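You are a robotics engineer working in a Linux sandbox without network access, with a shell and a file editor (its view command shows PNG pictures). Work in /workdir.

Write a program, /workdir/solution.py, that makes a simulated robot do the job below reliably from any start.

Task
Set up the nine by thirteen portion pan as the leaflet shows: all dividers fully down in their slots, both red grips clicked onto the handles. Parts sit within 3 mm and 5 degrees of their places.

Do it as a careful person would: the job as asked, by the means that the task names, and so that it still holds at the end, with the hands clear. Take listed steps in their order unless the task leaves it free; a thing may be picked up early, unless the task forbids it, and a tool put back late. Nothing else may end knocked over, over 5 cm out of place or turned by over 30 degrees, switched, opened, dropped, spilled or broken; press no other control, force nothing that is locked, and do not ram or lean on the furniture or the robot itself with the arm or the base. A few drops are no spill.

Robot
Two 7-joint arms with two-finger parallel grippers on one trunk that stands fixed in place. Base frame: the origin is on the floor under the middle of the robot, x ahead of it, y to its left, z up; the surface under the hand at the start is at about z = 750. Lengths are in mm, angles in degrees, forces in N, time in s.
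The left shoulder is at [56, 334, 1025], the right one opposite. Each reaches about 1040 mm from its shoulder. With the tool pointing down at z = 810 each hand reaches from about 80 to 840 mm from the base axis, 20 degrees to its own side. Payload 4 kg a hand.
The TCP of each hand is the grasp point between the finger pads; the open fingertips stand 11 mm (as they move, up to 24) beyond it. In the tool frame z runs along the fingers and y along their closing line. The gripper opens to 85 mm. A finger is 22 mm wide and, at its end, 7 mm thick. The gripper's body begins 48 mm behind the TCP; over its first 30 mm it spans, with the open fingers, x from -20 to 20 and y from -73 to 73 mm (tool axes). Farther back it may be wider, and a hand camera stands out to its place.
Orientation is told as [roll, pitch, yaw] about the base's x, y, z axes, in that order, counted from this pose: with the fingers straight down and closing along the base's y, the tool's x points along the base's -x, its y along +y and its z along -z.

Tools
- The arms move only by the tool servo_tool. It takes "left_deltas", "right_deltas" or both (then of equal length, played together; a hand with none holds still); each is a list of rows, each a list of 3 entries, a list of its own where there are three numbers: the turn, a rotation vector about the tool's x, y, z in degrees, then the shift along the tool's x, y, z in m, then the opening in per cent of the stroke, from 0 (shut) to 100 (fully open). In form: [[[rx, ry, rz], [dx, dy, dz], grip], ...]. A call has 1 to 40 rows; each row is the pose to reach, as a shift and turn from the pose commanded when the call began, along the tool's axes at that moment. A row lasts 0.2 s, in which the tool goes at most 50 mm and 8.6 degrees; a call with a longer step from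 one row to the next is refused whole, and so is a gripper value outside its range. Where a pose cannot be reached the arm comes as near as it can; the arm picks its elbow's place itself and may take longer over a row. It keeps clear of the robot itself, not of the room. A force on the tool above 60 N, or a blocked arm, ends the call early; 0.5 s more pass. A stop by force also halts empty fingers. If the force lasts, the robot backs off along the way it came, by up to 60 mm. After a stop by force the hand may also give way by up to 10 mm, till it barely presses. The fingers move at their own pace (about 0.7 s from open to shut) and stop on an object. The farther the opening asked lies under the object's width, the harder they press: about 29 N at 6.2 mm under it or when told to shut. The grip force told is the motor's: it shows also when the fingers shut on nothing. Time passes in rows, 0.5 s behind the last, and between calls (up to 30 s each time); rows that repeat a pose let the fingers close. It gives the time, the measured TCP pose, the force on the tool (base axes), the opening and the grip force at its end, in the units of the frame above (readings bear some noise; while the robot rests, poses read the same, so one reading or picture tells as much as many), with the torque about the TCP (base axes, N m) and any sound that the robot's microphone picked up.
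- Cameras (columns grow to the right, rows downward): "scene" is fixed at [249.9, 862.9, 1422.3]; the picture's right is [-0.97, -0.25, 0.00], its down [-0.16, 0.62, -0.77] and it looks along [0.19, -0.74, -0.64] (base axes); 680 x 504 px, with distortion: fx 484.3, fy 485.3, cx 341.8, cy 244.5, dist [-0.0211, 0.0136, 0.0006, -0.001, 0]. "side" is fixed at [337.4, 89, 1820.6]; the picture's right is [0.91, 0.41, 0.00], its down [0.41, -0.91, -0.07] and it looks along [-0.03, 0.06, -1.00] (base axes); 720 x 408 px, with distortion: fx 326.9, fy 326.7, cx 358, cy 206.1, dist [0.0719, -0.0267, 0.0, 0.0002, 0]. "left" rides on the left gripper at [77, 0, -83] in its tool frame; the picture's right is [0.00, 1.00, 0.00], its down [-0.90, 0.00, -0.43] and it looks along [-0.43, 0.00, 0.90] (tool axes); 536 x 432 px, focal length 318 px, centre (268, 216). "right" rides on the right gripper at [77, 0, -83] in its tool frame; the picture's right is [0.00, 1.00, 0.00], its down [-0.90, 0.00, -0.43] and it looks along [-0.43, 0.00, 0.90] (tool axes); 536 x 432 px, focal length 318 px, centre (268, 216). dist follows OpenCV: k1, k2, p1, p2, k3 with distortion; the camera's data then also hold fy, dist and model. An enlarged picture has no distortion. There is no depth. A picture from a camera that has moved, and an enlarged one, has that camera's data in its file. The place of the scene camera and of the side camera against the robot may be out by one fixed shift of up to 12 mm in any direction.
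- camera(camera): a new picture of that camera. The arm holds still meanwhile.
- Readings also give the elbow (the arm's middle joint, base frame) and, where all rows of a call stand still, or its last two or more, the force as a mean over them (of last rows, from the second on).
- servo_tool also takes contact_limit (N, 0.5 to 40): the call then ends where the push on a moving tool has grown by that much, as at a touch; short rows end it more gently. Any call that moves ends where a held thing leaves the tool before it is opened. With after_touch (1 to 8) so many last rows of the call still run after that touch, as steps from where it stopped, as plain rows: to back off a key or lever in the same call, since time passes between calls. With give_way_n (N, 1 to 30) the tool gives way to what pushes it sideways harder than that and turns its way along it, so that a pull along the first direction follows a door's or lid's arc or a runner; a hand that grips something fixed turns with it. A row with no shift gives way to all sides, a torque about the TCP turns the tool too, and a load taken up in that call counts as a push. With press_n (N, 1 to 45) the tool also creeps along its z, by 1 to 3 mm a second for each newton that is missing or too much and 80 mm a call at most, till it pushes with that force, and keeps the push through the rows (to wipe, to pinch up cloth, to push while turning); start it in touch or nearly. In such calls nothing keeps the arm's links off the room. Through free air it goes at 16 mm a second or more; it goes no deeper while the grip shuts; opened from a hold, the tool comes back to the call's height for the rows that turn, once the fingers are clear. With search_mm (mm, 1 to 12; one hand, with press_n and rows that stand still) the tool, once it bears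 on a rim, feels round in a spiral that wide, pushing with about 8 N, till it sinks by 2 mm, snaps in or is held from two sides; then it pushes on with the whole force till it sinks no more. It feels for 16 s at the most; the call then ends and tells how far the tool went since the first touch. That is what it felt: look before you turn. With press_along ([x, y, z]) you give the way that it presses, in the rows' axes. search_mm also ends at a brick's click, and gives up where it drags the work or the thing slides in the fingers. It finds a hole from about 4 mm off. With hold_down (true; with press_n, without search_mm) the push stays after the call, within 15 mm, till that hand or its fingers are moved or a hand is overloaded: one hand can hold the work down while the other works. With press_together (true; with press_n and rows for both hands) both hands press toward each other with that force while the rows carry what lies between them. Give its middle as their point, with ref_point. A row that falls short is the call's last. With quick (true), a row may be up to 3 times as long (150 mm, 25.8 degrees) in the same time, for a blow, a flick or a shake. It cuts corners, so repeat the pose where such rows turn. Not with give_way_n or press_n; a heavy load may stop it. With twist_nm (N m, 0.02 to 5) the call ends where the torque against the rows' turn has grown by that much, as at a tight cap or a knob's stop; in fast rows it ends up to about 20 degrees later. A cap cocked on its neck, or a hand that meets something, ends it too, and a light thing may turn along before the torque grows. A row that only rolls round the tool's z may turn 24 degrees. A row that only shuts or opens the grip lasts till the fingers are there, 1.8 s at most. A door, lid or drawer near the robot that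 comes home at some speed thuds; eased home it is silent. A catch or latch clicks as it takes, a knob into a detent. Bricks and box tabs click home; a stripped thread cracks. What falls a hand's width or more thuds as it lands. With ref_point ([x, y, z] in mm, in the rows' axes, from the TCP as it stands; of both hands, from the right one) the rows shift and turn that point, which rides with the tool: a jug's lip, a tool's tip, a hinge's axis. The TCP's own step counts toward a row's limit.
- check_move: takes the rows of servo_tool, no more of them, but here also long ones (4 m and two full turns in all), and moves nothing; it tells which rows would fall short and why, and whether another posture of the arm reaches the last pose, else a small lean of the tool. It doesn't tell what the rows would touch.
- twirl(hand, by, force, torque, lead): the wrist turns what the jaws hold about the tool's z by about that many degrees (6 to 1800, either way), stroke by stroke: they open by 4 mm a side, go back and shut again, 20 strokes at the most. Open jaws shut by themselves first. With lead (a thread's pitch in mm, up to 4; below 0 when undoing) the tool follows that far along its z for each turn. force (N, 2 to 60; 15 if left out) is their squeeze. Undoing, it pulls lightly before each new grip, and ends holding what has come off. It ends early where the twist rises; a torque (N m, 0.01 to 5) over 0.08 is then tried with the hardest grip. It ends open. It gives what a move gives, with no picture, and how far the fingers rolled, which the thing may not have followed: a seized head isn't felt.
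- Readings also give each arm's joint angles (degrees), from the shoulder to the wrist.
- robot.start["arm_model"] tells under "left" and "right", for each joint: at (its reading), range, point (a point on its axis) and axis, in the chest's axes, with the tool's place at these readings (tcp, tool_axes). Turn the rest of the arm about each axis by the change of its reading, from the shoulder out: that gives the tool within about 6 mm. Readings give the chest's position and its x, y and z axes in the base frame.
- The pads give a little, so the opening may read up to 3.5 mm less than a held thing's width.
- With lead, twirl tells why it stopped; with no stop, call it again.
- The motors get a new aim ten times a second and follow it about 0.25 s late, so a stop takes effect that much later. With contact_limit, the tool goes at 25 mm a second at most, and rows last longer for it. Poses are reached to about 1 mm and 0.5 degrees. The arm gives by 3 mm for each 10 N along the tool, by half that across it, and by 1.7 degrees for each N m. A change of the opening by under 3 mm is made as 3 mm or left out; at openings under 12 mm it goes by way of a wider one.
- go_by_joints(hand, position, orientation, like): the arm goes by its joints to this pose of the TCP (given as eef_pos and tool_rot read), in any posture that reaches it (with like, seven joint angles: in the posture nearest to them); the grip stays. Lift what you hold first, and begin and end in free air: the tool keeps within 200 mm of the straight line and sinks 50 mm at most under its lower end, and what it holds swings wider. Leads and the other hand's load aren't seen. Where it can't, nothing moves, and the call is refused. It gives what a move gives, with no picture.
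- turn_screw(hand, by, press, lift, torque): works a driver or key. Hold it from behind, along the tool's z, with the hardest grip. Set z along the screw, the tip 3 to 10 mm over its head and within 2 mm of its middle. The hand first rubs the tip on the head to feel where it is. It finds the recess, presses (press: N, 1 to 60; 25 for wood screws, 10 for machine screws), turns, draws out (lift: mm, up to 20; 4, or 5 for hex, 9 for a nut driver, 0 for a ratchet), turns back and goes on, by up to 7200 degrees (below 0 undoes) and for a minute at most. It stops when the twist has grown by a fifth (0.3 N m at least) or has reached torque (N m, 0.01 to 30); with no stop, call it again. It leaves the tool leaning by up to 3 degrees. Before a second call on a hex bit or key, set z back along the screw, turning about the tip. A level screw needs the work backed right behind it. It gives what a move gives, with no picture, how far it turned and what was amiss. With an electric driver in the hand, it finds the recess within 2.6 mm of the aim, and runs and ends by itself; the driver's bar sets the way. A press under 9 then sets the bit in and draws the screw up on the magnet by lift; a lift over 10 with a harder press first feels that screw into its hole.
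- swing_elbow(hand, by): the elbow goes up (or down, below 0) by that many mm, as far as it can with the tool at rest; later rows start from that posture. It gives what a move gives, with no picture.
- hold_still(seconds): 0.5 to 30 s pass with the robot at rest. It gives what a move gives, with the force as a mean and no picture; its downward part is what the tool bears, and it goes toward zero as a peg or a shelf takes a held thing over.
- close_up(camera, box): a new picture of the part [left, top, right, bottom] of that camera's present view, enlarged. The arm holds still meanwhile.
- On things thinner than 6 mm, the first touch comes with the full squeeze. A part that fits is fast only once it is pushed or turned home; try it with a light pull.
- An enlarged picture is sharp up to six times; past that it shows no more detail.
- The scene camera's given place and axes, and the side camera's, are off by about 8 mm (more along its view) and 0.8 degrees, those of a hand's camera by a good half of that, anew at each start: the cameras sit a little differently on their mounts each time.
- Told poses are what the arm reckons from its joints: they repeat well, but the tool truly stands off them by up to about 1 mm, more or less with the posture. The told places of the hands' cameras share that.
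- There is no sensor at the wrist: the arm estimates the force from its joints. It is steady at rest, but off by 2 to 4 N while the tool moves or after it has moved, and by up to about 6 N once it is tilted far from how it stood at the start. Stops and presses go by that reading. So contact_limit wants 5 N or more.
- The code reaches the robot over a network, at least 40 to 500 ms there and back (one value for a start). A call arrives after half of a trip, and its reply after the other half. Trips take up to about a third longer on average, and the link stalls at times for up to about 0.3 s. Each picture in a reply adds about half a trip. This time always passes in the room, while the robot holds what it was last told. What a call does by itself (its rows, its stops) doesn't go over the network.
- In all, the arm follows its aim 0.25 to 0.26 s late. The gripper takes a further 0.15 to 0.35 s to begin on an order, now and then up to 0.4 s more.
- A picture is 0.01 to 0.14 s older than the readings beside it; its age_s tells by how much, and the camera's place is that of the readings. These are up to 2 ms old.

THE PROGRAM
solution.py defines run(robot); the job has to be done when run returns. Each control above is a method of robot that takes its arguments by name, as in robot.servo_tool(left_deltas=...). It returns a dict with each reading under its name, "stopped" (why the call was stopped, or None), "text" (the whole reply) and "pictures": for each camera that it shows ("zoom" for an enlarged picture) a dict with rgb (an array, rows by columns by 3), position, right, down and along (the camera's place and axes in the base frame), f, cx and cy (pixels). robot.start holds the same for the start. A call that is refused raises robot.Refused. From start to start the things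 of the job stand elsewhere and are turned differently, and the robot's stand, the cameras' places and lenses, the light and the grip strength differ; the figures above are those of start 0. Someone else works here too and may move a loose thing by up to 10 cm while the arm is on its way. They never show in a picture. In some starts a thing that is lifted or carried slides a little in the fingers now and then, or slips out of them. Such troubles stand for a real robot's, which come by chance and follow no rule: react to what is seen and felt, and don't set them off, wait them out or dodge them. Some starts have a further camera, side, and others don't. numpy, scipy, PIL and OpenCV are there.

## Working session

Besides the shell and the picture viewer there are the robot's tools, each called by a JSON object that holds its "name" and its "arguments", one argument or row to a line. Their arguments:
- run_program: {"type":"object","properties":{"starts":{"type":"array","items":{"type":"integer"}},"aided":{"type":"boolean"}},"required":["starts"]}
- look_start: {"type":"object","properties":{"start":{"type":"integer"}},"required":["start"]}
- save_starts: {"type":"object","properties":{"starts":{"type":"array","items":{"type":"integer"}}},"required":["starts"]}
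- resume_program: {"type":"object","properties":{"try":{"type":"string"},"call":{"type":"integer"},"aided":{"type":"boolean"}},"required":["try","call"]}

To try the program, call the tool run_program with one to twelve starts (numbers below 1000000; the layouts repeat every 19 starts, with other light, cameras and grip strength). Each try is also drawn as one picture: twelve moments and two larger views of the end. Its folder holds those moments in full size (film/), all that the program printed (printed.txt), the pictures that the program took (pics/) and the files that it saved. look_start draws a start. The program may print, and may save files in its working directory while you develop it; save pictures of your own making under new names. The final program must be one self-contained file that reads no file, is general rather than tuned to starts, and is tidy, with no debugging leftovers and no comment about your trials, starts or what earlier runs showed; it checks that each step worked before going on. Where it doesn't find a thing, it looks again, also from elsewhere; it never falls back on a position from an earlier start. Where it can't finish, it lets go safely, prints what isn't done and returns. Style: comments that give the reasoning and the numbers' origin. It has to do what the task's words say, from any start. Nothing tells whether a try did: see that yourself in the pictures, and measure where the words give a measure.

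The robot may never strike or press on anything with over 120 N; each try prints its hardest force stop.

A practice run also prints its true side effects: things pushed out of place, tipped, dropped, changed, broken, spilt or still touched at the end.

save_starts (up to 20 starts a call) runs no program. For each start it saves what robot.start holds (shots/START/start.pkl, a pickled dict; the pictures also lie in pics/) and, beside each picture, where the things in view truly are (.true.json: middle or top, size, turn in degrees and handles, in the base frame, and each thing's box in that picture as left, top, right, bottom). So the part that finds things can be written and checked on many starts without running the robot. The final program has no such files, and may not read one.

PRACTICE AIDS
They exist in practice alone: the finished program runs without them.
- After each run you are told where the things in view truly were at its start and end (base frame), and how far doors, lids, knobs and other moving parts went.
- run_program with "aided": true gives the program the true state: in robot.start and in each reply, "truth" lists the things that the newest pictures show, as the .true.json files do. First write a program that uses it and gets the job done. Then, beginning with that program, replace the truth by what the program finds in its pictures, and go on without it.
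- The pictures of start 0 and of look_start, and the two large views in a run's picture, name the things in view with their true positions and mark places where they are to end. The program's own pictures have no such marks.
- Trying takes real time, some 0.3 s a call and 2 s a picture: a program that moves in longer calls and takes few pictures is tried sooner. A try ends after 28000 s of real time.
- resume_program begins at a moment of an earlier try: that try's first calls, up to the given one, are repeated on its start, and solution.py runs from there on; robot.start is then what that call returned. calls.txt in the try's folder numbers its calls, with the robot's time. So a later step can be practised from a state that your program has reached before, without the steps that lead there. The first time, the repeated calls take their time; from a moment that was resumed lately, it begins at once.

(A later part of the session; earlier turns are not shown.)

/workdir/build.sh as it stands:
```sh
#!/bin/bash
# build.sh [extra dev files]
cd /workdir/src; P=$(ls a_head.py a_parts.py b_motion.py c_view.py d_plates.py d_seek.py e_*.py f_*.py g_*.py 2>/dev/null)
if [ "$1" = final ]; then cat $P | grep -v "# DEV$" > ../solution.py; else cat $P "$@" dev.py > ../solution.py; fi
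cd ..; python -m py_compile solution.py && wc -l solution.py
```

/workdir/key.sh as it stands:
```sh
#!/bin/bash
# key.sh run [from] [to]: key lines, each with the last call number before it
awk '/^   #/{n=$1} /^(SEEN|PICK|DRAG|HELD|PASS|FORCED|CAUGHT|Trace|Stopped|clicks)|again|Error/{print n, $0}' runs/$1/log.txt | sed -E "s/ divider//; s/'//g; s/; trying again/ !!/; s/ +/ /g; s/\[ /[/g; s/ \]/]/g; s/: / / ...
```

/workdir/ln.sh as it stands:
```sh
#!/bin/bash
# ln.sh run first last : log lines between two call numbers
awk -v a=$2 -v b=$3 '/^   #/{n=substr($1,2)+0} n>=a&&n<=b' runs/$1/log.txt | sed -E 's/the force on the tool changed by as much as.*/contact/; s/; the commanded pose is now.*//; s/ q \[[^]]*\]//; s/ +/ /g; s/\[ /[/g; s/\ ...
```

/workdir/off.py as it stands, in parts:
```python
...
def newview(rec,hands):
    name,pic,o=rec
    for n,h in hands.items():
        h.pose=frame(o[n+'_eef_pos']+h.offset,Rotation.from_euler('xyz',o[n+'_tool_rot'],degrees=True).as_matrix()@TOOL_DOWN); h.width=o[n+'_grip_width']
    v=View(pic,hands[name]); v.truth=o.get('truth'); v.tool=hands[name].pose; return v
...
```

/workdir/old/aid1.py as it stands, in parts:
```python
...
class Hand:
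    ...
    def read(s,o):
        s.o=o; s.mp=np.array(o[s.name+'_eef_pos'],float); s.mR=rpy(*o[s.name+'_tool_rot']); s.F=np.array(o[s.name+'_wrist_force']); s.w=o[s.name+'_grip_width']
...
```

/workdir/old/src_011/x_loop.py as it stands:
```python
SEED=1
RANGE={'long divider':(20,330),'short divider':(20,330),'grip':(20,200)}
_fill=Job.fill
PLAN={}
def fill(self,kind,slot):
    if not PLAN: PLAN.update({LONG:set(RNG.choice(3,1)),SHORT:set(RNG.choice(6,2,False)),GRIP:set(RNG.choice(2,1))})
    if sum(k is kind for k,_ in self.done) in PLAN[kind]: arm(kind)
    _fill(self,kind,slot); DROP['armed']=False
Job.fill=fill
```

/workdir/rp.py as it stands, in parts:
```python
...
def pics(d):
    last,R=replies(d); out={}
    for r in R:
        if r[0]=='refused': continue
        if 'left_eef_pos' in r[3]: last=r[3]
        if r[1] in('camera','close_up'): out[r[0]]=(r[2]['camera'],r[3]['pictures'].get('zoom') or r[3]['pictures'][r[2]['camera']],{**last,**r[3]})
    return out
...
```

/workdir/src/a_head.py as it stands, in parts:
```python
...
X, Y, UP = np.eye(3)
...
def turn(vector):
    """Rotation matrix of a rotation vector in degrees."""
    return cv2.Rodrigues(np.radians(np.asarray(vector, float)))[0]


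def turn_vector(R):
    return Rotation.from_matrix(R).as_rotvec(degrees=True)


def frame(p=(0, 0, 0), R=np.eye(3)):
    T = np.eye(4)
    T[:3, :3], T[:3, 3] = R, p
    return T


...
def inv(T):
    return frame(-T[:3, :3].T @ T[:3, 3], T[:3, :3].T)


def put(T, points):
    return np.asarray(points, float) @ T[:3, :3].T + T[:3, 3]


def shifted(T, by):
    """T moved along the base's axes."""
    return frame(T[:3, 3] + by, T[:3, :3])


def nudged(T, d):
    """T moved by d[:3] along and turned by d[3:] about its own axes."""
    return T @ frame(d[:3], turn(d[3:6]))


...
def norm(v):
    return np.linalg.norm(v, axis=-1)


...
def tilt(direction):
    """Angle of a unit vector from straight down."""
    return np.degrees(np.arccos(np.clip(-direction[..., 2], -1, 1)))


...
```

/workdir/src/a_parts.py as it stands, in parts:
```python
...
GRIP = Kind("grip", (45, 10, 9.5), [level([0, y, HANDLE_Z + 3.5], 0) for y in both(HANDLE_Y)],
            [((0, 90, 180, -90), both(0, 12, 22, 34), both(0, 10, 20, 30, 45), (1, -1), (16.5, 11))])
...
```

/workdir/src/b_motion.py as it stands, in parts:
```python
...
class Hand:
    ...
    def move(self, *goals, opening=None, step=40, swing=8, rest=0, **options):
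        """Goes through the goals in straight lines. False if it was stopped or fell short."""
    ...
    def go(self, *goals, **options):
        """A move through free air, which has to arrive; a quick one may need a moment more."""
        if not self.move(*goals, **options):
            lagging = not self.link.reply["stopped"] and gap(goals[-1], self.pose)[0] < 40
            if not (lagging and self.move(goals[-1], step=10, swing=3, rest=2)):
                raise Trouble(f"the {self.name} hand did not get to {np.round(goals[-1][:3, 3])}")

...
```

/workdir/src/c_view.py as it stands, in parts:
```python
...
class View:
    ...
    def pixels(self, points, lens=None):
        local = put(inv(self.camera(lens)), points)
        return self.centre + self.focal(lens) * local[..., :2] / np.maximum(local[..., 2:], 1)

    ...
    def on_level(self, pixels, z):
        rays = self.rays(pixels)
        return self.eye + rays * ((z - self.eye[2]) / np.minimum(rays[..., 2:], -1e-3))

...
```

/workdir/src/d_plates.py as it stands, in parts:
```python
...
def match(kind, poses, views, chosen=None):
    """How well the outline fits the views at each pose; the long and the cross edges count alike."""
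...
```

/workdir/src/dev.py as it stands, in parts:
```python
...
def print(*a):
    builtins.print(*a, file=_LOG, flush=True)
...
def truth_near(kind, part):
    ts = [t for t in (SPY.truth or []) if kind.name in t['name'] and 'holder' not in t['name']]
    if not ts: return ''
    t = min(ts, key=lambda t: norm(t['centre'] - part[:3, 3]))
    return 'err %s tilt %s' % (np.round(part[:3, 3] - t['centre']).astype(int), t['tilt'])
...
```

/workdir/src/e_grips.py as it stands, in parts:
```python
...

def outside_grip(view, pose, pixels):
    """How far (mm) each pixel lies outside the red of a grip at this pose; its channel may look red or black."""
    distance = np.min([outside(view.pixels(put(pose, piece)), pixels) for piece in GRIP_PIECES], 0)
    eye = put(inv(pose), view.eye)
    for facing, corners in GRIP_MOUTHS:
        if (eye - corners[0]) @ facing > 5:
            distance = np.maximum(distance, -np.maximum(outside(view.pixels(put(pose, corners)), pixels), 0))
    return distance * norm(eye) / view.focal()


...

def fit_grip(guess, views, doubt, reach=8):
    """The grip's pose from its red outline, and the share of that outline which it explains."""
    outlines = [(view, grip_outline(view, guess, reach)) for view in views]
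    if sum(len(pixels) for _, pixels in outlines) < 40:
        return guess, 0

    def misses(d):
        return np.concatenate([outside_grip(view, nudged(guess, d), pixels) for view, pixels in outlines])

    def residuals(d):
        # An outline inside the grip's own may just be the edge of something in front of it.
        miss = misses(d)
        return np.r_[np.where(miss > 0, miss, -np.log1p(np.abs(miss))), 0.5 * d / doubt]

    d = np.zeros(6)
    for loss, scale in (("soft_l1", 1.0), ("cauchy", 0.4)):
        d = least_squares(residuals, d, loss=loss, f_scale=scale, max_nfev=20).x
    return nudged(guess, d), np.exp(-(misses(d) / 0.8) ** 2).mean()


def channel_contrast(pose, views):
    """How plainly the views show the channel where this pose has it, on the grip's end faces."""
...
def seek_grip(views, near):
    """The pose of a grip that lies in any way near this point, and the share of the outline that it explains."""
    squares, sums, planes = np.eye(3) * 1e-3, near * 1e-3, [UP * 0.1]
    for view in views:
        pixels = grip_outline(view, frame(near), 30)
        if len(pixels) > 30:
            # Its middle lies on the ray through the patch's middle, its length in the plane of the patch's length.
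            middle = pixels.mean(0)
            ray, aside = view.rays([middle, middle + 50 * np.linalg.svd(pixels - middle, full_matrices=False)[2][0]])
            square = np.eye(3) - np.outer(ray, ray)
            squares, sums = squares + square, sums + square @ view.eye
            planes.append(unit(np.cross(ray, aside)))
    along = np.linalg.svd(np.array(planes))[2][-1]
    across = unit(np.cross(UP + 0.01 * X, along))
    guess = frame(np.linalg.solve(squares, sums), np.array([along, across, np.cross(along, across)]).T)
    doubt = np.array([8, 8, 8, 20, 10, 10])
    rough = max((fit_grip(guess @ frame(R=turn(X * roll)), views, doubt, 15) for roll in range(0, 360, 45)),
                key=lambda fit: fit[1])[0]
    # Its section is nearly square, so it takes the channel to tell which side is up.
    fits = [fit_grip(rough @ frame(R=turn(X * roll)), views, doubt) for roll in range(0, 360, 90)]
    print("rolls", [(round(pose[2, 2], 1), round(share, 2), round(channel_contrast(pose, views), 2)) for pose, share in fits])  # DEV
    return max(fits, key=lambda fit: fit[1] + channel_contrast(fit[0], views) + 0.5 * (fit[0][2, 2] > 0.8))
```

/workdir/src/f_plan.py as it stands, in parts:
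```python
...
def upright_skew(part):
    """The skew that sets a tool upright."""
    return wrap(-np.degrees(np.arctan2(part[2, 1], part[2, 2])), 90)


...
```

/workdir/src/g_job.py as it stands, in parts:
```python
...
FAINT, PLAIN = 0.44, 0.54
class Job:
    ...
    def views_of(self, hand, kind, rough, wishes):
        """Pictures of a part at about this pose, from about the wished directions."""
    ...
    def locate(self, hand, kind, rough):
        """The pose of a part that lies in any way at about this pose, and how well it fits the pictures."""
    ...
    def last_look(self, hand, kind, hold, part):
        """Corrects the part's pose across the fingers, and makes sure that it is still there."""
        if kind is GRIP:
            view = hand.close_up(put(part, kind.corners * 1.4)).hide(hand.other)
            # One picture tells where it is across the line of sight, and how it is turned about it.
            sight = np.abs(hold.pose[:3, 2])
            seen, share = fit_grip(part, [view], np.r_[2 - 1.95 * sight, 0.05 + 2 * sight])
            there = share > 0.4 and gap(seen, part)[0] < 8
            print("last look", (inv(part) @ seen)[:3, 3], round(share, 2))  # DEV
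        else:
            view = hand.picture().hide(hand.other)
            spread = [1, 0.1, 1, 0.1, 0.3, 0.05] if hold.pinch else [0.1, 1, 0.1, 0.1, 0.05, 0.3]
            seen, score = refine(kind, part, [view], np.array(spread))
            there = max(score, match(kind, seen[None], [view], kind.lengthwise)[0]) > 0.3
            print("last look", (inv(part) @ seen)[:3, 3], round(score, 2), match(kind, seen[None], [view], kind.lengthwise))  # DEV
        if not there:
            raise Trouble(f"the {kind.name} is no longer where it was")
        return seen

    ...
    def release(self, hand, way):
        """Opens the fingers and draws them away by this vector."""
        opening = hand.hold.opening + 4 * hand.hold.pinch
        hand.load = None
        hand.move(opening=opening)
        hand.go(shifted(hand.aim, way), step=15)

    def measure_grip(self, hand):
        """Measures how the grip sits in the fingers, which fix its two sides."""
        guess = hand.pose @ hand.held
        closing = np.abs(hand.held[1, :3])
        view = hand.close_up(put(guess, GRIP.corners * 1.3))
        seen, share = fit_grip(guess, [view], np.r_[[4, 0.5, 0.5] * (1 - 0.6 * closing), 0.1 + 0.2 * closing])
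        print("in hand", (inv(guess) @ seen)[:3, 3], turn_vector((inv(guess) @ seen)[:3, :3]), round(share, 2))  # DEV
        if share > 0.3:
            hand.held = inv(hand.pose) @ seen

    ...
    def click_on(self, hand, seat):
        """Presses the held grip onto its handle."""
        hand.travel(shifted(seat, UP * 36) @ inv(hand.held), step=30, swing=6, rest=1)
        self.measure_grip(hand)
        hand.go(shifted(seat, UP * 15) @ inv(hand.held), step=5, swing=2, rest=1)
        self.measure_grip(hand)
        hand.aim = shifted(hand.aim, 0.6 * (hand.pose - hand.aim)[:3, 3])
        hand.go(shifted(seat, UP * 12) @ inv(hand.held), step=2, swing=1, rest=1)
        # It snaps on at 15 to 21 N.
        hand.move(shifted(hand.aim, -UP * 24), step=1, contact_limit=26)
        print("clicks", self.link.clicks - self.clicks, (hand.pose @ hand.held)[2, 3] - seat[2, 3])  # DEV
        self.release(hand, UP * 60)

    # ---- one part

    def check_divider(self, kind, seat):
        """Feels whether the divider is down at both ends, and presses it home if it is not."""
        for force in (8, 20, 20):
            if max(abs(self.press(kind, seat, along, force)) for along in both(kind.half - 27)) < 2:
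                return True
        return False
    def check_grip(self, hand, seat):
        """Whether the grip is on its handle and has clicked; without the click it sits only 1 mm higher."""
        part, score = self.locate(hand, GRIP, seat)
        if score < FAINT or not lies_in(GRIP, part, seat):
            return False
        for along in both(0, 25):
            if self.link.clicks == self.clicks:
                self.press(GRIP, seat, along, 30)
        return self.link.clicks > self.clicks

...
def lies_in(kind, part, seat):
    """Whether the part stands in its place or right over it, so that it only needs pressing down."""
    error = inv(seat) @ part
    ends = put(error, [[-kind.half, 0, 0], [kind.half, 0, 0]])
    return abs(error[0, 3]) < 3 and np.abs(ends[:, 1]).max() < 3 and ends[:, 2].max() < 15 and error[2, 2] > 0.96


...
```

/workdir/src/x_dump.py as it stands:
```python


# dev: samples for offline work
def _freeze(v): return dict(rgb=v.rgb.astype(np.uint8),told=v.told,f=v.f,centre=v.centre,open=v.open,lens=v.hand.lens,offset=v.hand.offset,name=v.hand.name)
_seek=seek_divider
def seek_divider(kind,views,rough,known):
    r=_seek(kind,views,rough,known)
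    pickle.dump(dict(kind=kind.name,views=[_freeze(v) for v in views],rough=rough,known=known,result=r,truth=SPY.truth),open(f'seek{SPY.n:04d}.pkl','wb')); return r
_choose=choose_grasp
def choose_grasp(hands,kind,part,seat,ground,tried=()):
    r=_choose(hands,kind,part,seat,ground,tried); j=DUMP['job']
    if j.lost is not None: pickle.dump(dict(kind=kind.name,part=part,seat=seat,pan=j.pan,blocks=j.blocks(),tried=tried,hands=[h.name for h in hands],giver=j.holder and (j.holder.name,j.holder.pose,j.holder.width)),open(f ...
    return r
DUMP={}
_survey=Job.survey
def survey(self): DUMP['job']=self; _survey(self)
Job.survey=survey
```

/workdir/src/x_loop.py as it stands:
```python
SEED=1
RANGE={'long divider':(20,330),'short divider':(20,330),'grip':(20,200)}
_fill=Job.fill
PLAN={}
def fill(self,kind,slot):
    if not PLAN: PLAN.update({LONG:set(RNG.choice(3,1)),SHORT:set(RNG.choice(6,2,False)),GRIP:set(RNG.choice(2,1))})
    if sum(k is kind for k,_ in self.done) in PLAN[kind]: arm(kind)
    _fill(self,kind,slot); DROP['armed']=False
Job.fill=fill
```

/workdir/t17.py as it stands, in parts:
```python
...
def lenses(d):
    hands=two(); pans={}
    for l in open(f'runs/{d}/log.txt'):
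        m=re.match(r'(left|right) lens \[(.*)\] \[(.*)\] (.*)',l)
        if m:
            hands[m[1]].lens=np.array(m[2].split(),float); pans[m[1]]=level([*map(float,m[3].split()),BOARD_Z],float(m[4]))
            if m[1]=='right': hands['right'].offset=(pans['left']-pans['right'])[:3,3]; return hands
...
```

```bash
cd /workdir && cat > ed.py <<'E'
def sub(f,a,b):
    s=open('/workdir/src/'+f).read(); assert s.count(a)==1,(f,s.count(a),a); open('/workdir/src/'+f,'w').write(s.replace(a,b))
E
python - <<'E'
from ed import sub
e='e_grips.py'; g='g_job.py'
sub(e,'''def outside_grip(view, pose, pixels):''','''def outside_grip(view, pose, pixels, squash=1):''')
sub(e,'''put(pose, piece)), pixels)''','''put(pose, piece * squash)), pixels)''')
sub(e,'''put(pose, corners)), pixels), 0))''','''put(pose, corners * squash)), pixels), 0))''')
sub(e,'''def fit_grip(guess, views, doubt, reach=8):
    """The grip's pose from its red outline, and the share of that outline which it explains."""''','''def fit_grip(guess, views, doubt, reach=8, squash=1):
    """The grip's pose from its red outline, and the share of that outline which it explains.

    squash scales its three sizes, for the rubber gives between the fingers.
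    """''')
sub(e,'''nudged(guess, d), pixels) for view''','''nudged(guess, d), pixels, squash) for view''')
sub(e,'''    fits = [fit_grip(rough @ frame(R=turn(X * roll)), views, doubt) for roll in range(0, 360, 90)]
''','''    upright = rough @ frame(R=turn(X * upright_skew(rough)))
    fits = [fit_grip(pose @ frame(R=turn(X * roll)), views, doubt) for pose in (rough, upright) for roll in range(0, 360, 90)]
''')
sub(e,'''    return max(fits, key=lambda fit: fit[1] + channel_contrast(fit[0], views) + 0.5 * (fit[0][2, 2] > 0.8))''',
'''    # In doubt it lies on a flat side, and most likely the right way up.
    return max(fits, key=lambda fit: fit[1] + channel_contrast(fit[0], views)
               + 0.3 * (abs(upright_skew(fit[0])) < 15) + 0.5 * (fit[0][2, 2] > 0.8))''')
sub(g,'''        seen, share = fit_grip(guess, [view], np.r_[[4, 0.5, 0.5] * (1 - 0.6 * closing), 0.1 + 0.2 * closing])
''','''        seen, share = fit_grip(guess, [view], np.r_[[4, 0.5, 0.5] * (1 - 0.6 * closing), 0.1 + 0.2 * closing],
                               squash=1 - closing * (1 - hand.width / hand.hold.width))
''')
sub(g,'''round(share, 2))  # DEV
        if share > 0.3:
            hand.held = inv(hand.pose) @ seen
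''','''round(share, 2), truth_near(GRIP, seen))  # DEV
        if share < 0.3:
            return 0.0
        hand.held = inv(hand.pose) @ seen
        return turn_vector((inv(guess) @ seen)[:3, :3])[1]
''')
sub(g,'''        """Measures how the grip sits in the fingers, which fix its two sides."""''','''        """Measures how the grip sits in the fingers, which fix its two sides; returns how far it has pivoted."""''')
sub(g,'''        self.measure_grip(hand)
        hand.go(shifted(seat, UP * 15) @ inv(hand.held), step=5, swing=2, rest=1)
        self.measure_grip(hand)
        hand.aim = shifted(hand.aim, 0.6 * (hand.pose - hand.aim)[:3, 3])
        hand.go(shifted(seat, UP * 12) @ inv(hand.held), step=2, swing=1, rest=1)
        # It snaps on at 15 to 21 N.
        hand.move(shifted(hand.aim, -UP * 24), step=1, contact_limit=26)
        print("clicks", self.link.clicks - self.clicks, (hand.pose @ hand.held)[2, 3] - seat[2, 3])  # DEV
        self.release(hand, UP * 60)
''','''        self.measure_grip(hand)
        for _ in range(3):
            hand.go(shifted(seat, UP * 15) @ inv(hand.held), step=5, swing=2, rest=1)
            self.measure_grip(hand)
            hand.aim = shifted(hand.aim, 0.6 * (hand.pose - hand.aim)[:3, 3])
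            hand.go(shifted(seat, UP * 12) @ inv(hand.held), step=2, swing=1, rest=1)
            # It snaps on at 15 to 23 N, and the arm gives by 8 mm until then.
            hand.move(shifted(hand.aim, -UP * 28), step=1, contact_limit=28)
            print("clicks", self.link.clicks - self.clicks, (hand.pose @ hand.held)[2, 3] - seat[2, 3])  # DEV
            pivot = self.measure_grip(hand)
            if self.link.clicks > self.clicks or abs(pivot) < 4:
                break
            # It has 2 mm of play between the handle's arms; an end that lands on one stays up.
            seat = shifted(seat, seat[:3, 0] * 2 * np.sign(pivot))
            hand.go(shifted(hand.aim, UP * 18), step=3)
        self.release(hand, UP * 60)
''')
sub(g,'''        part, score = self.locate(hand, GRIP, seat)
        if score < FAINT or not lies_in(GRIP, part, seat):
''','''        views = self.views_of(hand, GRIP, seat, [UP + seat[:3, 0], UP - seat[:3, 0]])
        part, share = fit_grip(seat, views, np.array([3, 3, 3, 0.3, 3, 3]))
        print("CHECK", (inv(seat) @ part)[:3, 3], turn_vector((inv(seat) @ part)[:3, :3]), round(share, 2), truth_near(GRIP, part))  # DEV
        if share < FAINT or not lies_in(GRIP, part, seat):
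''')
E
sed -i 's/\^(SEEN|PICK/^(CHECK|SEEN|PICK/' key.sh
cat > t18.py <<'E'
from t17 import *
# seek_grip on all recorded view triples
bad=0;N=0
for d in sorted(glob.glob('runs/014_*'))+sorted(glob.glob('runs/011_*')):
    d=d[5:]; P=pics(d); hands=lenses(d); cams=[]
    for l in open(f'runs/{d}/log.txt'):
        m=re.match(r'\s+#(\d+) (\S+) (\S+)',l)
        if m and m[2]=='close_up': cams.append(int(m[1]))
        if m and m[2]=='camera': cams=[]
        if l.startswith('SEEN grip'):
            views=[newview(P[c],hands) for c in cams[-3:]]
            c=views[0]; mid=c.on_level(c.size/2,790)
            ts=[t for v in views for t in v.truth if 'grip' in t['name']]
            t=min(ts,key=lambda t:norm(views[0].pixels(np.array(t['centre']))-c.size/2))
            import io,contextlib
            with contextlib.redirect_stdout(io.StringIO()): p,s=seek_grip(views,np.array(t['centre'])+[4,-4,3]); 
            e=norm(p[:3,3]-t['centre']); a=abs(tilt(-p[:3,2])-t['tilt']); N+=1
            if e>3.5 or a>12 or s<.55: bad+=1; print(d,cams[-3:],round(s,2),round(e,1),round(tilt(-p[:3,2])),t['tilt'])
print(bad,N)
E
python t18.py
```

```text
014_start102 [424, 426, 428] 0.79 3.8 1 0
1 51
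```

```bash
cd /workdir && sed -i 's/^SEED=1/SEED=2/' src/x_loop.py && ./build.sh x_dump.py x_force.py x_loop.py
```

```text
2128 solution.py
```

{"name": "run_program", "arguments": {
  "starts": [108,109,110,111,112,113],
  "aided": true
}}

```text
start 108: the program ran to its end; ended at 1226 s after 643 calls; force stops 0; side effects: none; picture: runs/015_start108/film.png
truly, at the start (base frame, mm): portion pan middle [645.0, 143.0, 789.0], turned -90.0 degrees; long divider middle [595.0, 476.0, 793.0], turned 0.0 degrees; long divider middle [595.0, 436.0, 793.0], turned 0.0 degrees; long divider middle [595.0, 396.0, 793.0], turned 0.0 degrees; short divider middle [537.0, -107.0, 793.0], turned 0.0 degrees; short divider middle [537.0, -137.0, 793.0], turned 0.0 degrees; short divider middle [537.0, -167.0, 793.0], turned 0.0 degrees; short divider middle [537.0, -197.0, 793.0], turned 0.0 degrees; short divider middle [537.0, -227.0, 793.0], turned 0.0 degrees; short divider middle [537.0, -257.0, 793.0], turned 0.0 degrees; silicone grip middle [472.0, 221.0, 771.0], turned 141.0 degrees; silicone grip middle [435.0, 101.0, 771.0], turned 1.0 degrees; long divider holder middle [595.0, 436.0, 773.0], turned -90.0 degrees; short divider holder middle [537.0, -182.0, 773.0], turned -90.0 degrees; beech pastry board middle [595.0, 121.0, 756.0], turned -90.0 degrees
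truly, at the end (base frame, mm): portion pan middle [646.0, 143.0, 789.0], turned -90.0 degrees; long divider middle [589.0, 143.0, 789.0], turned -90.0 degrees; long divider middle [646.0, 143.0, 789.0], turned -90.0 degrees; long divider middle [703.0, 143.0, 789.0], turned -90.0 degrees; short divider middle [646.0, 260.0, 789.0], turned 0.0 degrees; short divider middle [646.0, 214.0, 789.0], turned 0.0 degrees; short divider middle [646.0, 166.0, 789.0], turned 0.0 degrees; short divider middle [646.0, 119.0, 789.0], turned 0.0 degrees; short divider middle [647.0, 72.0, 789.0], turned 0.0 degrees; short divider middle [646.0, 24.0, 789.0], turned 0.0 degrees; silicone grip middle [646.0, 343.0, 812.0], turned 90.0 degrees; silicone grip middle [646.0, -57.0, 812.0], turned -90.0 degrees; long divider holder middle [595.0, 436.0, 773.0], turned -90.0 degrees; short divider holder middle [537.0, -183.0, 773.0], turned -90.0 degrees; plastic measure middle [660.0, -584.0, 753.0], turned 178.0 degrees
a long divider slipped out of the left hand; trying again
the left hand did not get to [595. 174. 938.]; trying again
a short divider slipped out of the left hand; trying again
a short divider slipped out of the right hand; trying again
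a grip slipped out of the left hand; trying again
the fingers missed the grip; trying again
All nine dividers are down in their slots and both grips have clicked on.

start 109: the program ran to its end; ended at 1210 s after 566 calls; force stops 0; side effects: none; picture: runs/015_start109/film.png
truly, at the start (base frame, mm): portion pan middle [595.0, 194.0, 789.0], turned -90.0 degrees; long divider middle [543.0, 527.0, 793.0], turned 0.0 degrees; long divider middle [543.0, 487.0, 793.0], turned 0.0 degrees; long divider middle [543.0, 447.0, 793.0], turned 0.0 degrees; short divider middle [490.0, -57.0, 793.0], turned 0.0 degrees; short divider middle [490.0, -87.0, 793.0], turned 0.0 degrees; short divider middle [490.0, -117.0, 793.0], turned 0.0 degrees; short divider middle [490.0, -147.0, 793.0], turned 0.0 degrees; short divider middle [490.0, -177.0, 793.0], turned 0.0 degrees; short divider middle [491.0, -207.0, 793.0], turned 0.0 degrees; silicone grip middle [410.0, 256.0, 771.0], turned 0.0 degrees; silicone grip middle [394.0, 8.0, 771.0], turned 121.0 degrees; short divider holder middle [490.0, -132.0, 773.0], turned -90.0 degrees; long divider holder middle [543.0, 487.0, 773.0], turned -90.0 degrees; beech pastry board middle [546.0, 172.0, 756.0], turned -90.0 degrees
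truly, at the end (base frame, mm): portion pan middle [597.0, 195.0, 789.0], turned -89.0 degrees; long divider middle [540.0, 194.0, 789.0], turned -89.0 degrees; long divider middle [597.0, 195.0, 789.0], turned -89.0 degrees; long divider middle [654.0, 195.0, 789.0], turned -89.0 degrees; short divider middle [596.0, 313.0, 789.0], turned 1.0 degrees; short divider middle [596.0, 266.0, 789.0], turned 1.0 degrees; short divider middle [597.0, 218.0, 789.0], turned 0.0 degrees; short divider middle [597.0, 171.0, 789.0], turned 1.0 degrees; short divider middle [597.0, 124.0, 789.0], turned 1.0 degrees; short divider middle [598.0, 76.0, 789.0], turned 1.0 degrees; silicone grip middle [594.0, 395.0, 812.0], turned 91.0 degrees; silicone grip middle [599.0, -5.0, 812.0], turned 91.0 degrees; long divider holder middle [543.0, 489.0, 773.0], turned -90.0 degrees; plastic measure middle [610.0, -584.0, 753.0], turned 178.0 degrees; beech pastry board middle [546.0, 172.0, 756.0], turned -90.0 degrees; short divider holder middle [490.0, -122.0, 773.0], turned -89.0 degrees
a long divider slipped out of the left hand; trying again
the long divider is not where it was in the fingers; trying again
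a short divider slipped out of the left hand; trying again
a short divider slipped out of the right hand; trying again
a grip slipped out of the left hand; trying again
All nine dividers are down in their slots and both grips have clicked on.

start 110: the program ran to its end; ended at 1331 s after 620 calls; force stops 0; side effects: none; picture: runs/015_start110/film.png
truly, at the start (base frame, mm): portion pan middle [454.0, 71.0, 789.0], turned -91.0 degrees; long divider middle [407.0, 405.0, 793.0], turned -1.0 degrees; long divider middle [407.0, 365.0, 793.0], turned -1.0 degrees; long divider middle [406.0, 325.0, 793.0], turned -1.0 degrees; short divider middle [343.0, -178.0, 793.0], turned -1.0 degrees; short divider middle [343.0, -208.0, 793.0], turned -1.0 degrees; short divider middle [343.0, -238.0, 793.0], turned -1.0 degrees; short divider middle [342.0, -268.0, 793.0], turned -1.0 degrees; short divider middle [342.0, -298.0, 793.0], turned -1.0 degrees; short divider middle [342.0, -328.0, 793.0], turned -1.0 degrees; silicone grip middle [277.0, 96.0, 771.0], turned -109.0 degrees; silicone grip middle [247.0, -60.0, 771.0], turned 60.0 degrees; long divider holder middle [407.0, 365.0, 773.0], turned -91.0 degrees; beech pastry board middle [403.0, 50.0, 756.0], turned -91.0 degrees; short divider holder middle [342.0, -253.0, 773.0], turned -91.0 degrees; pan leaflet middle [749.0, 83.0, 883.0], turned -83.0 degrees
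truly, at the end (base frame, mm): portion pan middle [454.0, 71.0, 789.0], turned -90.0 degrees; long divider middle [398.0, 72.0, 789.0], turned -90.0 degrees; long divider middle [455.0, 71.0, 789.0], turned -90.0 degrees; long divider middle [512.0, 71.0, 789.0], turned -90.0 degrees; short divider middle [456.0, 189.0, 789.0], turned 0.0 degrees; short divider middle [455.0, 142.0, 789.0], turned 0.0 degrees; short divider middle [455.0, 95.0, 789.0], turned 0.0 degrees; short divider middle [455.0, 48.0, 789.0], turned 0.0 degrees; short divider middle [454.0, 0.0, 789.0], turned 0.0 degrees; short divider middle [454.0, -47.0, 789.0], turned 0.0 degrees; silicone grip middle [456.0, 271.0, 812.0], turned 90.0 degrees; silicone grip middle [453.0, -129.0, 812.0], turned 90.0 degrees; long divider holder middle [407.0, 364.0, 773.0], turned -91.0 degrees; plastic measure middle [460.0, -634.0, 753.0], turned 178.0 degrees; short divider holder middle [343.0, -252.0, 773.0], turned -90.0 degrees; plastic measure middle [640.0, -610.0, 752.0], turned 10.0 degrees
a long divider slipped out of the left hand; trying again
a short divider slipped out of the right hand; trying again
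a short divider slipped out of the right hand; trying again
a grip slipped out of the left hand; trying again
the grip is no longer where it was; trying again
the other arm is in the way of the right one; trying again
All nine dividers are down in their slots and both grips have clicked on.

start 111: the program ran to its end; ended at 2436 s after 969 calls; force stops 0; side effects: none; picture: runs/015_start111/film.png
truly, at the start (base frame, mm): portion pan middle [645.0, -20.0, 789.0], turned -89.0 degrees; long divider middle [592.0, 313.0, 793.0], turned 1.0 degrees; long divider middle [592.0, 273.0, 793.0], turned 1.0 degrees; long divider middle [593.0, 233.0, 793.0], turned 1.0 degrees; short divider middle [540.0, -271.0, 793.0], turned 1.0 degrees; short divider middle [540.0, -301.0, 793.0], turned 1.0 degrees; short divider middle [541.0, -331.0, 793.0], turned 1.0 degrees; short divider middle [541.0, -361.0, 793.0], turned 1.0 degrees; short divider middle [541.0, -391.0, 793.0], turned 1.0 degrees; short divider middle [542.0, -421.0, 793.0], turned 1.0 degrees; silicone grip middle [455.0, 75.0, 771.0], turned -123.0 degrees; silicone grip middle [437.0, -85.0, 771.0], turned 152.0 degrees; short divider holder middle [541.0, -346.0, 773.0], turned -89.0 degrees; long divider holder middle [592.0, 273.0, 773.0], turned -89.0 degrees; beech pastry board middle [596.0, -42.0, 756.0], turned -89.0 degrees; pan leaflet middle [924.0, 110.0, 883.0], turned -86.0 degrees
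truly, at the end (base frame, mm): portion pan middle [645.0, -23.0, 789.0], turned -89.0 degrees; long divider middle [588.0, -24.0, 789.0], turned -89.0 degrees; long divider middle [645.0, -23.0, 789.0], turned -89.0 degrees; long divider middle [703.0, -21.0, 789.0], turned -89.0 degrees; short divider middle [642.0, 95.0, 789.0], turned 2.0 degrees; short divider middle [644.0, 48.0, 789.0], turned 2.0 degrees; short divider middle [645.0, 0.0, 789.0], turned 1.0 degrees; short divider middle [647.0, -46.0, 789.0], turned 1.0 degrees; short divider middle [648.0, -93.0, 789.0], turned 1.0 degrees; short divider middle [648.0, -141.0, 789.0], turned 2.0 degrees; silicone grip middle [640.0, 177.0, 812.0], turned -88.0 degrees; silicone grip middle [650.0, -223.0, 812.0], turned 91.0 degrees; short divider holder middle [541.0, -346.0, 773.0], turned -89.0 degrees; long divider holder middle [589.0, 287.0, 773.0], turned -91.0 degrees
a long divider slipped out of the left hand; trying again
the long divider can't be got into the open; trying again
a long divider slipped out of the left hand; trying again
the fingers missed the long divider; trying again
the fingers missed the long divider; trying again
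a long divider slipped out of the left hand; trying again
the long divider is caught under something; trying again
the fingers met something on their way to the long divider; trying again
a short divider slipped out of the right hand; trying again
a short divider slipped out of the right hand; trying again
a grip slipped out of the right hand; trying again
All nine dividers are down in their slots and both grips have clicked on.

start 112: the program ran to its end; ended at 1430 s after 705 calls; force stops 0; side effects: none; picture: runs/015_start112/film.png
truly, at the start (base frame, mm): portion pan middle [595.0, 93.0, 789.0], turned -90.0 degrees; long divider middle [545.0, 426.0, 793.0], turned 0.0 degrees; long divider middle [545.0, 386.0, 793.0], turned 0.0 degrees; long divider middle [545.0, 346.0, 793.0], turned 0.0 degrees; short divider middle [487.0, -157.0, 793.0], turned 0.0 degrees; short divider middle [487.0, -187.0, 793.0], turned 0.0 degrees; short divider middle [487.0, -217.0, 793.0], turned 0.0 degrees; short divider middle [487.0, -247.0, 793.0], turned 0.0 degrees; short divider middle [487.0, -277.0, 793.0], turned 0.0 degrees; short divider middle [487.0, -307.0, 793.0], turned 0.0 degrees; silicone grip middle [409.0, 116.0, 771.0], turned -90.0 degrees; silicone grip middle [407.0, -64.0, 771.0], turned -37.0 degrees; short divider holder middle [487.0, -232.0, 773.0], turned -90.0 degrees; beech pastry board middle [545.0, 71.0, 756.0], turned -90.0 degrees; long divider holder middle [545.0, 386.0, 773.0], turned -90.0 degrees
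truly, at the end (base frame, mm): portion pan middle [596.0, 93.0, 789.0], turned -90.0 degrees; long divider middle [539.0, 93.0, 789.0], turned -90.0 degrees; long divider middle [596.0, 93.0, 789.0], turned -90.0 degrees; long divider middle [653.0, 93.0, 789.0], turned -90.0 degrees; short divider middle [596.0, 211.0, 789.0], turned 0.0 degrees; short divider middle [596.0, 164.0, 789.0], turned 0.0 degrees; short divider middle [596.0, 116.0, 789.0], turned 0.0 degrees; short divider middle [596.0, 69.0, 789.0], turned 0.0 degrees; short divider middle [596.0, 22.0, 789.0], turned 0.0 degrees; short divider middle [596.0, -25.0, 789.0], turned 0.0 degrees; silicone grip middle [596.0, 293.0, 812.0], turned -90.0 degrees; silicone grip middle [596.0, -107.0, 812.0], turned 90.0 degrees; long divider holder middle [545.0, 386.0, 773.0], turned -90.0 degrees; short divider holder middle [487.0, -241.0, 773.0], turned -90.0 degrees; plastic measure middle [610.0, -634.0, 753.0], turned 178.0 degrees
a long divider slipped out of the left hand; trying again
a short divider slipped out of the left hand; trying again
the short divider is caught under something; trying again
the short divider is caught under something; trying again
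a short divider slipped out of the right hand; trying again
a short divider slipped out of the right hand; trying again
a grip slipped out of the right hand; trying again
All nine dividers are down in their slots and both grips have clicked on.

start 113: the program ran to its end; ended at 962 s after 386 calls; force stops 0; side effects: none; picture: runs/015_start113/film.png
truly, at the start (base frame, mm): portion pan middle [507.0, 190.0, 789.0], turned -90.0 degrees; long divider middle [457.0, 523.0, 793.0], turned 0.0 degrees; long divider middle [457.0, 483.0, 793.0], turned 0.0 degrees; long divider middle [457.0, 443.0, 793.0], turned 0.0 degrees; short divider middle [399.0, -60.0, 793.0], turned 0.0 degrees; short divider middle [399.0, -90.0, 793.0], turned 0.0 degrees; short divider middle [399.0, -120.0, 793.0], turned 0.0 degrees; short divider middle [399.0, -150.0, 793.0], turned 0.0 degrees; short divider middle [399.0, -180.0, 793.0], turned 0.0 degrees; short divider middle [399.0, -210.0, 793.0], turned 0.0 degrees; silicone grip middle [306.0, 273.0, 771.0], turned 127.0 degrees; silicone grip middle [314.0, 134.0, 771.0], turned -29.0 degrees; beech pastry board middle [457.0, 168.0, 756.0], turned -90.0 degrees; long divider holder middle [457.0, 483.0, 773.0], turned -90.0 degrees; short divider holder middle [399.0, -135.0, 773.0], turned -90.0 degrees; pan leaflet middle [770.0, 132.0, 883.0], turned -92.0 degrees
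truly, at the end (base frame, mm): portion pan middle [507.0, 190.0, 789.0], turned -90.0 degrees; long divider middle [422.0, 276.0, 806.0], turned -69.0 degrees; long divider middle [508.0, 189.0, 789.0], turned -90.0 degrees; long divider middle [565.0, 189.0, 789.0], turned -90.0 degrees; short divider middle [399.0, -60.0, 793.0], turned 0.0 degrees; short divider middle [399.0, -90.0, 793.0], turned 0.0 degrees; short divider middle [399.0, -120.0, 793.0], turned 0.0 degrees; short divider middle [399.0, -150.0, 793.0], turned 0.0 degrees; short divider middle [399.0, -180.0, 793.0], turned 0.0 degrees; short divider middle [399.0, -210.0, 793.0], turned 0.0 degrees; silicone grip middle [306.0, 273.0, 771.0], turned 127.0 degrees; silicone grip middle [314.0, 134.0, 771.0], turned -29.0 degrees; long divider holder middle [457.0, 483.0, 773.0], turned -90.0 degrees; plastic measure middle [510.0, -534.0, 753.0], turned 178.0 degrees; plastic measure middle [690.0, -510.0, 752.0], turned 10.0 degrees; beech pastry board middle [457.0, 168.0, 756.0], turned -90.0 degrees
a long divider slipped out of the left hand; trying again
the other arm is in the way of the right one; trying again
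the other arm is in the way of the right one; trying again
the other arm is in the way of the right one; trying again
the other arm is in the way of the right one; trying again
the other arm is in the way of the right one; trying again
the other arm is in the way of the right one; trying again
the other arm is in the way of the right one; trying again
the other arm is in the way of the right one; trying again
the other arm is in the way of the right one; trying again
the other arm is in the way of the right one; trying again
Stopped, as the other arm is in the way of the right one. Not in place: 1 x long divider, 6 x short divider, 2 x grip.
```

```bash
cd /workdir; for s in 113 111; do echo "== $s"; ./key.sh 015_start$s | grep -v -E "grip|clicks|CHECK" | head -60; done
```

```text
== 113
#114 FORCED DROP row 11 of 17
#115 a long slipped out of the left hand !!
#136 SEEN long [-84.8 85.7 43.5] x [-0.4 0.9 0.2] z [-0.9 -0.4 0.2] 0.78 err [1 -1 -1] tilt 77
#140 the other arm is in the way of the right one !!
#159 SEEN long [-84.6 85.6 43.1] x [-0.4 0.9 0.2] z [-0.9 -0.4 0.2] 0.8 err [1 -1 -1] tilt 77
#164 the other arm is in the way of the right one !!
#183 SEEN long [-84.7 85.8 43.5] x [0.4 -0.9 -0.2] z [-0.9 -0.4 0.2] 0.81 err [1 0 -1] tilt 77
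#188 the other arm is in the way of the right one !!
#207 SEEN long [-84.8 85.4 43.7] x [0.4 -0.9 -0.2] z [-0.9 -0.4 0.2] 0.8 err [1 -1 0] tilt 77
#213 the other arm is in the way of the right one !!
#232 SEEN long [-84.5 85.7 43.1] x [0.4 -0.9 -0.2] z [-0.9 -0.4 0.2] 0.8 err [1 0 -1] tilt 77
#237 the other arm is in the way of the right one !!
#256 SEEN long [-84.6 85.9 43.4] x [0.4 -0.9 -0.2] z [-0.9 -0.4 0.2] 0.8 err [1 -1 -1] tilt 77
#261 the other arm is in the way of the right one !!
#281 SEEN long [-84.3 85.8 43.1] x [-0.4 0.9 0.2] z [-0.9 -0.4 0.2] 0.8 err [1 0 -1] tilt 77
#286 the other arm is in the way of the right one !!
#305 SEEN long [-84.7 85.8 43.4] x [0.4 -0.9 -0.2] z [-0.9 -0.4 0.2] 0.8 err [1 0 -1] tilt 77
#310 the other arm is in the way of the right one !!
#330 SEEN long [-84.4 85.6 43.2] x [-0.4 0.9 0.2] z [-0.9 -0.4 0.2] 0.8 err [1 0 -1] tilt 77
#335 the other arm is in the way of the right one !!
#354 SEEN long [-84.6 85.8 43.5] x [-0.4 0.9 0.2] z [-0.9 -0.4 0.2] 0.8 err [1 0 0] tilt 77
#359 the other arm is in the way of the right one !!
#380 SEEN long [-84.7 85.8 43.4] x [-0.4 0.9 0.2] z [-0.9 -0.4 0.2] 0.8 err [1 0 -1] tilt 77
== 111
#42 FORCED DROP row 3 of 17
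#43 a long slipped out of the left hand !!
#61 SEEN long [-37.4 219.9 5.5] x [1. -0. -0.] z [-0. -1. -0.2] 0.81 err [0 1 0] tilt 101
#61 DRAG left [-0.1 27.4 -5.7] 0 [-96. 0.3 0.]
#84 SEEN long [-41.6 219.4 4.9] x [-1. 0. -0.] z [-0. -1. -0.2] 0.77 err [1 0 0] tilt 101
#84 DRAG left [49.1 -27.4 -5.9] 0 [-92. 0.1 0.]
#108 SEEN long [-48.2 208.5 4.8] x [1. -0.1 0.] z [-0.1 -1. -0.2] 0.77 err [0 0 0] tilt 101
#108 DRAG left [-49. 27.5 -5.2] 0 [-87.5 9.3 0.]
#132 SEEN long [-52.4 209.3 5.4] x [-1. 0.1 -0.] z [-0.1 -1. -0.2] 0.74 err [1 0 0] tilt 101
#132 DRAG left [24.5 -27.5 -5.] 0 [-83.5 9.2 0.]
#155 SEEN long [-57.1 209.3 4.8] x [1. -0.1 0.] z [-0.1 -1. -0.2] 0.74 err [0 0 0] tilt 101
#155 DRAG left [-24.5 27.5 -5.3] 0 [-79.5 9.2 0.]
#179 SEEN long [-61.5 209.8 4.3] x [-1. 0.1 -0.] z [-0.1 -1. -0.2] 0.75 err [0 1 -1] tilt 101
#179 DRAG left [24.6 -27.5 -5.3] 0 [-75.5 8.9 0.]
#187 the long cant be got into the open !!
#203 SEEN long [-65.6 210. 4.5] x [-1. 0.1 -0.] z [-0.1 -1. -0.2] 0.77 err [1 0 -1] tilt 101
#203 PICK long left [578.6 190.9 766.5] {roll 90 along 50 lean 35 depth 2 skew 0}
#212 a long slipped out of the left hand !!
#230 SEEN long [-64.1 214.5 5.] x [1. -0.1 0.] z [-0.1 -1. -0.2] 0.75 err [0 0 -1] tilt 102
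#230 PICK long left [580.1 195.3 767.] {roll -90 along -50 lean 35 depth 2 skew 0}
#239 the fingers missed the long !!
#255 SEEN long [-60.7 221.1 5.1] x [-1. 0. -0.] z [-0. -1. -0.2] 0.78 err [1 1 -1] tilt 101
#255 DRAG left [-0. -27.4 -6.] 0 [-76. 1.7 0.]
#278 SEEN long [-63.4 220.3 4.9] x [-1. 0. -0.] z [-0. -1. -0.2] 0.77 err [1 0 0] tilt 101
#278 DRAG left [-0. -27.4 -5.9] 0 [-72. 1.7 0.]
#303 SEEN long [-65.8 220.2 4.9] x [-1. 0. -0.] z [-0. -1. -0.2] 0.78 err [0 0 0] tilt 101
#303 DRAG left [-0. -27.4 -5.8] 0 [-72. 1.7 0.]
#327 SEEN long [-68.3 220.4 4.7] x [-1. 0. -0.] z [-0. -1. -0.2] 0.77 err [0 0 0] tilt 101
#327 DRAG left [-0.1 -27.4 -5.9] 0 [-49.2 -26.7 0.]
#351 SEEN long [-64.7 190. 1.1] x [-1. -0. 0.] z [0. -1. 0.] 0.75 err [1 -1 0] tilt 90
#351 DRAG left [24.6 -28. -9.9] 0 [-52. -0.9 0.]
#374 SEEN long [-115. 190.6 1.] x [1. 0. 0.] z [0. -1. 0.] 0.79 err [1 0 0] tilt 90
#374 PICK long left [525.6 167.1 763.] {roll -90 along -26 lean 35 depth 2 skew 0}
#382 the fingers missed the long !!
#400 SEEN long [-114.8 190.2 1.6] x [-1. -0. -0.] z [0. -1. 0.] 0.77 err [1 1 1] tilt 90
#400 PICK long left [525.8 165.6 763.6] {roll 90 along 36 lean 35 depth 2 skew 0}
#411 a long slipped out of the left hand !!
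#431 SEEN long [-102.3 203.9 17.3] x [-0.9 -0.4 -0.] z [0.4 -0.8 0.5] 0.72 err [0 0 -1] tilt 60
#448 SEEN long [-101. 203.4 18.2] x [0.9 0.4 0.] z [0.4 -0.8 0.5] 0.75 err [0 0 0] tilt 60
#448 PICK long right [537.9 179.1 780.2] {roll 0 along -94 lean 0 depth 15 skew -30}
#456 the long is caught under something !!
#473 SEEN long [-113.4 219.7 10.] x [0.9 0.4 0.1] z [-0.4 0.9 -0.] 0.84 err [1 0 -1] tilt 92
#473 PICK long left [526.6 195.2 772.] {roll 90 along 0 lean -35 depth 2 skew 0}
#478 the fingers met something on their way to the long !!
#494 SEEN long [-113.4 219.7 10.4] x [-0.9 -0.4 -0.1] z [-0.4 0.9 -0.] 0.85 err [1 0 -1] tilt 92
#494 PICK long left [526.7 195. 772.4] {roll -90 along 18 lean 35 depth 2 skew 0}
#511 HELD [0.6 -4.3 -0.2] [-1.1 -0.2 2.1] 0.66 err [0 1 -2] tilt 31
#511 PASS right {roll 0 along -30 lean 10 depth 25 skew 0}
#695 FORCED DROP row 4 of 13
#696 a short slipped out of the right hand !!
#714 SEEN short [-56.3 -145.8 66.6] x [1. 0. -0.1] z [0.1 0.1 1.] 0.59 err [0 0 0] tilt 10
#714 PICK short right [592.1 -169. 828.6] {roll 0 along -21 lean 0 depth 25 skew 0}
#817 FORCED DROP row 9 of 12
#818 a short slipped out of the right hand !!
#838 SEEN short [-3.2 -110.7 52.9] x [1. 0. -0.] z [-0. 1. 0.] 0.86 err [0 1 0] tilt 90
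#838 PICK short right [643.9 -133.1 814.9] {roll 90 along -12 lean 0 depth 11 skew 0}
#854 HELD [0.4 -0. -1.1] [-0.8 -0. 0.1] 0.73 err [0 1 -1] tilt 31
#854 PASS left {roll 0 along -36 lean 15 depth 15 skew 0}
#904 FORCED DROP row 4 of 13
```

```bash
cd /workdir && ./ln.sh 015_start113 133 142 140; echo; ./ln.sh 015_start111 62 66; echo; ./ln.sh 015_start111 376 383;  ./ln.sh 015_start111 403 412; echo; ./ln.sh 015_start111 451 457; python rp.py 4 480 015_start111:61,377,402,404,431,473,494 015_start113:136 2>&1 | tail -1
```

```text
 #133 297s l [425.3 297.9 1066.3] [0 15 120] F [1 -1 -1] w 85.1 
 #134 camera left 
 #135 300s l [323. 257.7 1038.8] [-28 4 85] F [2 0 1] w 85.1 
 #136 camera left 
SEEN long divider [-84.8 85.7 43.5] x [-0.4 0.9 0.2] z [-0.9 -0.4 0.2] 0.78 err [1 -1 -1] tilt 77
 #137 312s l [451.6 450.1 1060. ] [0 0 180] F [0 0 -1] w 85.1 
 #138 318s r [440.6 162.1 1033.2] [0 26 -180] F [0 -2 0] w 85.1 
 #139 camera right 
pan moved [0.3 -0. ] 0.42
 #140 323s r [450.3 -448. 1057.9] [0 0 -180] F [0 0 -1] w 85.1 
the other arm is in the way of the right one; trying again
 #141 326s l [444.3 219.2 1033.7] [0 25 180] F [3 0 -2] w 85.1 
 #142 camera left 
pan moved [-0.5 0.2] -0.42

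 #62 160s l [606.7 200.9 855.1] [0 0 90] F [-1 1 0] w 0.0 
 #63 162s l [607.3 200.8 814.8] [0 0 90] F [-1 1 1] w 0.0 
 #64 166s l [607.2 200.4 794.6] [0 0 90] F [-1 -1 3] w 0.0 cl6 ["stopped in row 13 (left hand): contact
 #65 167s l [607.4 200.3 794.3] [0 0 90] F [-3 -2 10] w 0.0 {'press_n': 10} 
 #66 172s l [512.9 199.7 794. ] [-1 0 90] F [5 -1 10] w 0.0 {'press_n': 10} 

 #376 camera left 
last look [-0.4 0.1 -0.4] 0.81 [0.8]
 #377 1062s l [486.8 167.2 798.3] [1 35 -178] F [-1 -1 2] w 56.0 
 #378 1065s l [496.5 166.7 785. ] [1 35 -178] F [-3 -2 3] w 56.0 cl7 ["stopped in row 12 (left hand): contact
 #379 1067s l [496.8 167. 784.5] [1 35 -178] F [-5 -2 8] w 56.8 {'press_n': 10} 
 #380 1069s l [496.9 172.3 787.6] [1 35 -178] F [-2 -2 2] w 36.9 {'press_n': 10} ['stopped in row 2 (left hand): the held thing left the tool
 #381 1070s l [496.8 172.4 787.6] [1 35 -178] F [-2 -2 2] w 56.0 
 #382 1072s l [468. 171.5 828.2] [1 35 -178] F [-1 -1 1] w 56.0 
the fingers missed the long divider; trying again
 #383 1077s l [450.8 450. 1059.5] [0 0 180] F [-1 -1 1] w 56.0 
 #403 1133s l [455. 163.3 831.4] [0 35 -178] F [-2 -1 2] w 56.4 
 #404 camera left 
last look [0.2 0.1 -0.1] 0.81 [0.8]
 #405 1135s l [476.6 164.2 798.7] [0 35 -178] F [-2 0 2] w 56.4 
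 #406 1138s l [487.7 164.1 784.6] [0 35 -178] F [-2 -1 2] w 56.4 cl7 ["stopped in row 11 (left hand): contact
 #407 1140s l [487.9 164.2 784.3] [0 35 -178] F [-5 0 8] w 56.8 {'press_n': 10} 
 #408 1143s l [487.7 166.3 786. ] [0 35 -178] F [-5 1 7] w 46.0 {'press_n': 10} 
 #409 1150s l [487.9 205.2 863.8] [1 35 -177] F [-2 -2 -1] w 46.0 cl20 
 #410 check l ['every row is in reach']
 #411 1152s l [520.6 175. 877.5] [11 31 176] F [-1 -1 1] w 36.9 ['stopped in row 3 (left hand): the held thing left the tool
a long divider slipped out of the left hand; trying again
 #412 1154s l [520.7 174.7 877.6] [11 31 176] F [0 0 0] w 56.0 

 #451 1258s r [468.5 100. 826.8] [-31 2 -153] F [1 2 1] w 23.2 
 #452 1261s r [461.5 116.2 796.8] [-31 2 -153] F [1 1 2] w 23.2 cl7 
 #453 1262s r [459.6 120. 804.3] [-32 3 -153] F [-1 3 9] w 5.5 
 #454 1267s r [461.1 117.6 886.3] [-31 3 -153] F [2 1 -1] w 2.1 cl20 
 #455 1268s r [460.9 118. 885.9] [-31 3 -153] F [2 1 0] w 16.0 
 #456 1270s r [470.5 94.5 929.6] [-31 3 -153] F [2 2 -2] w 16.0 
the long divider is caught under something; trying again
 #457 1275s r [449.2 -449.5 1060.4] [0 0 180] F [1 0 -1] w 16.0 
KeyError: 377
```

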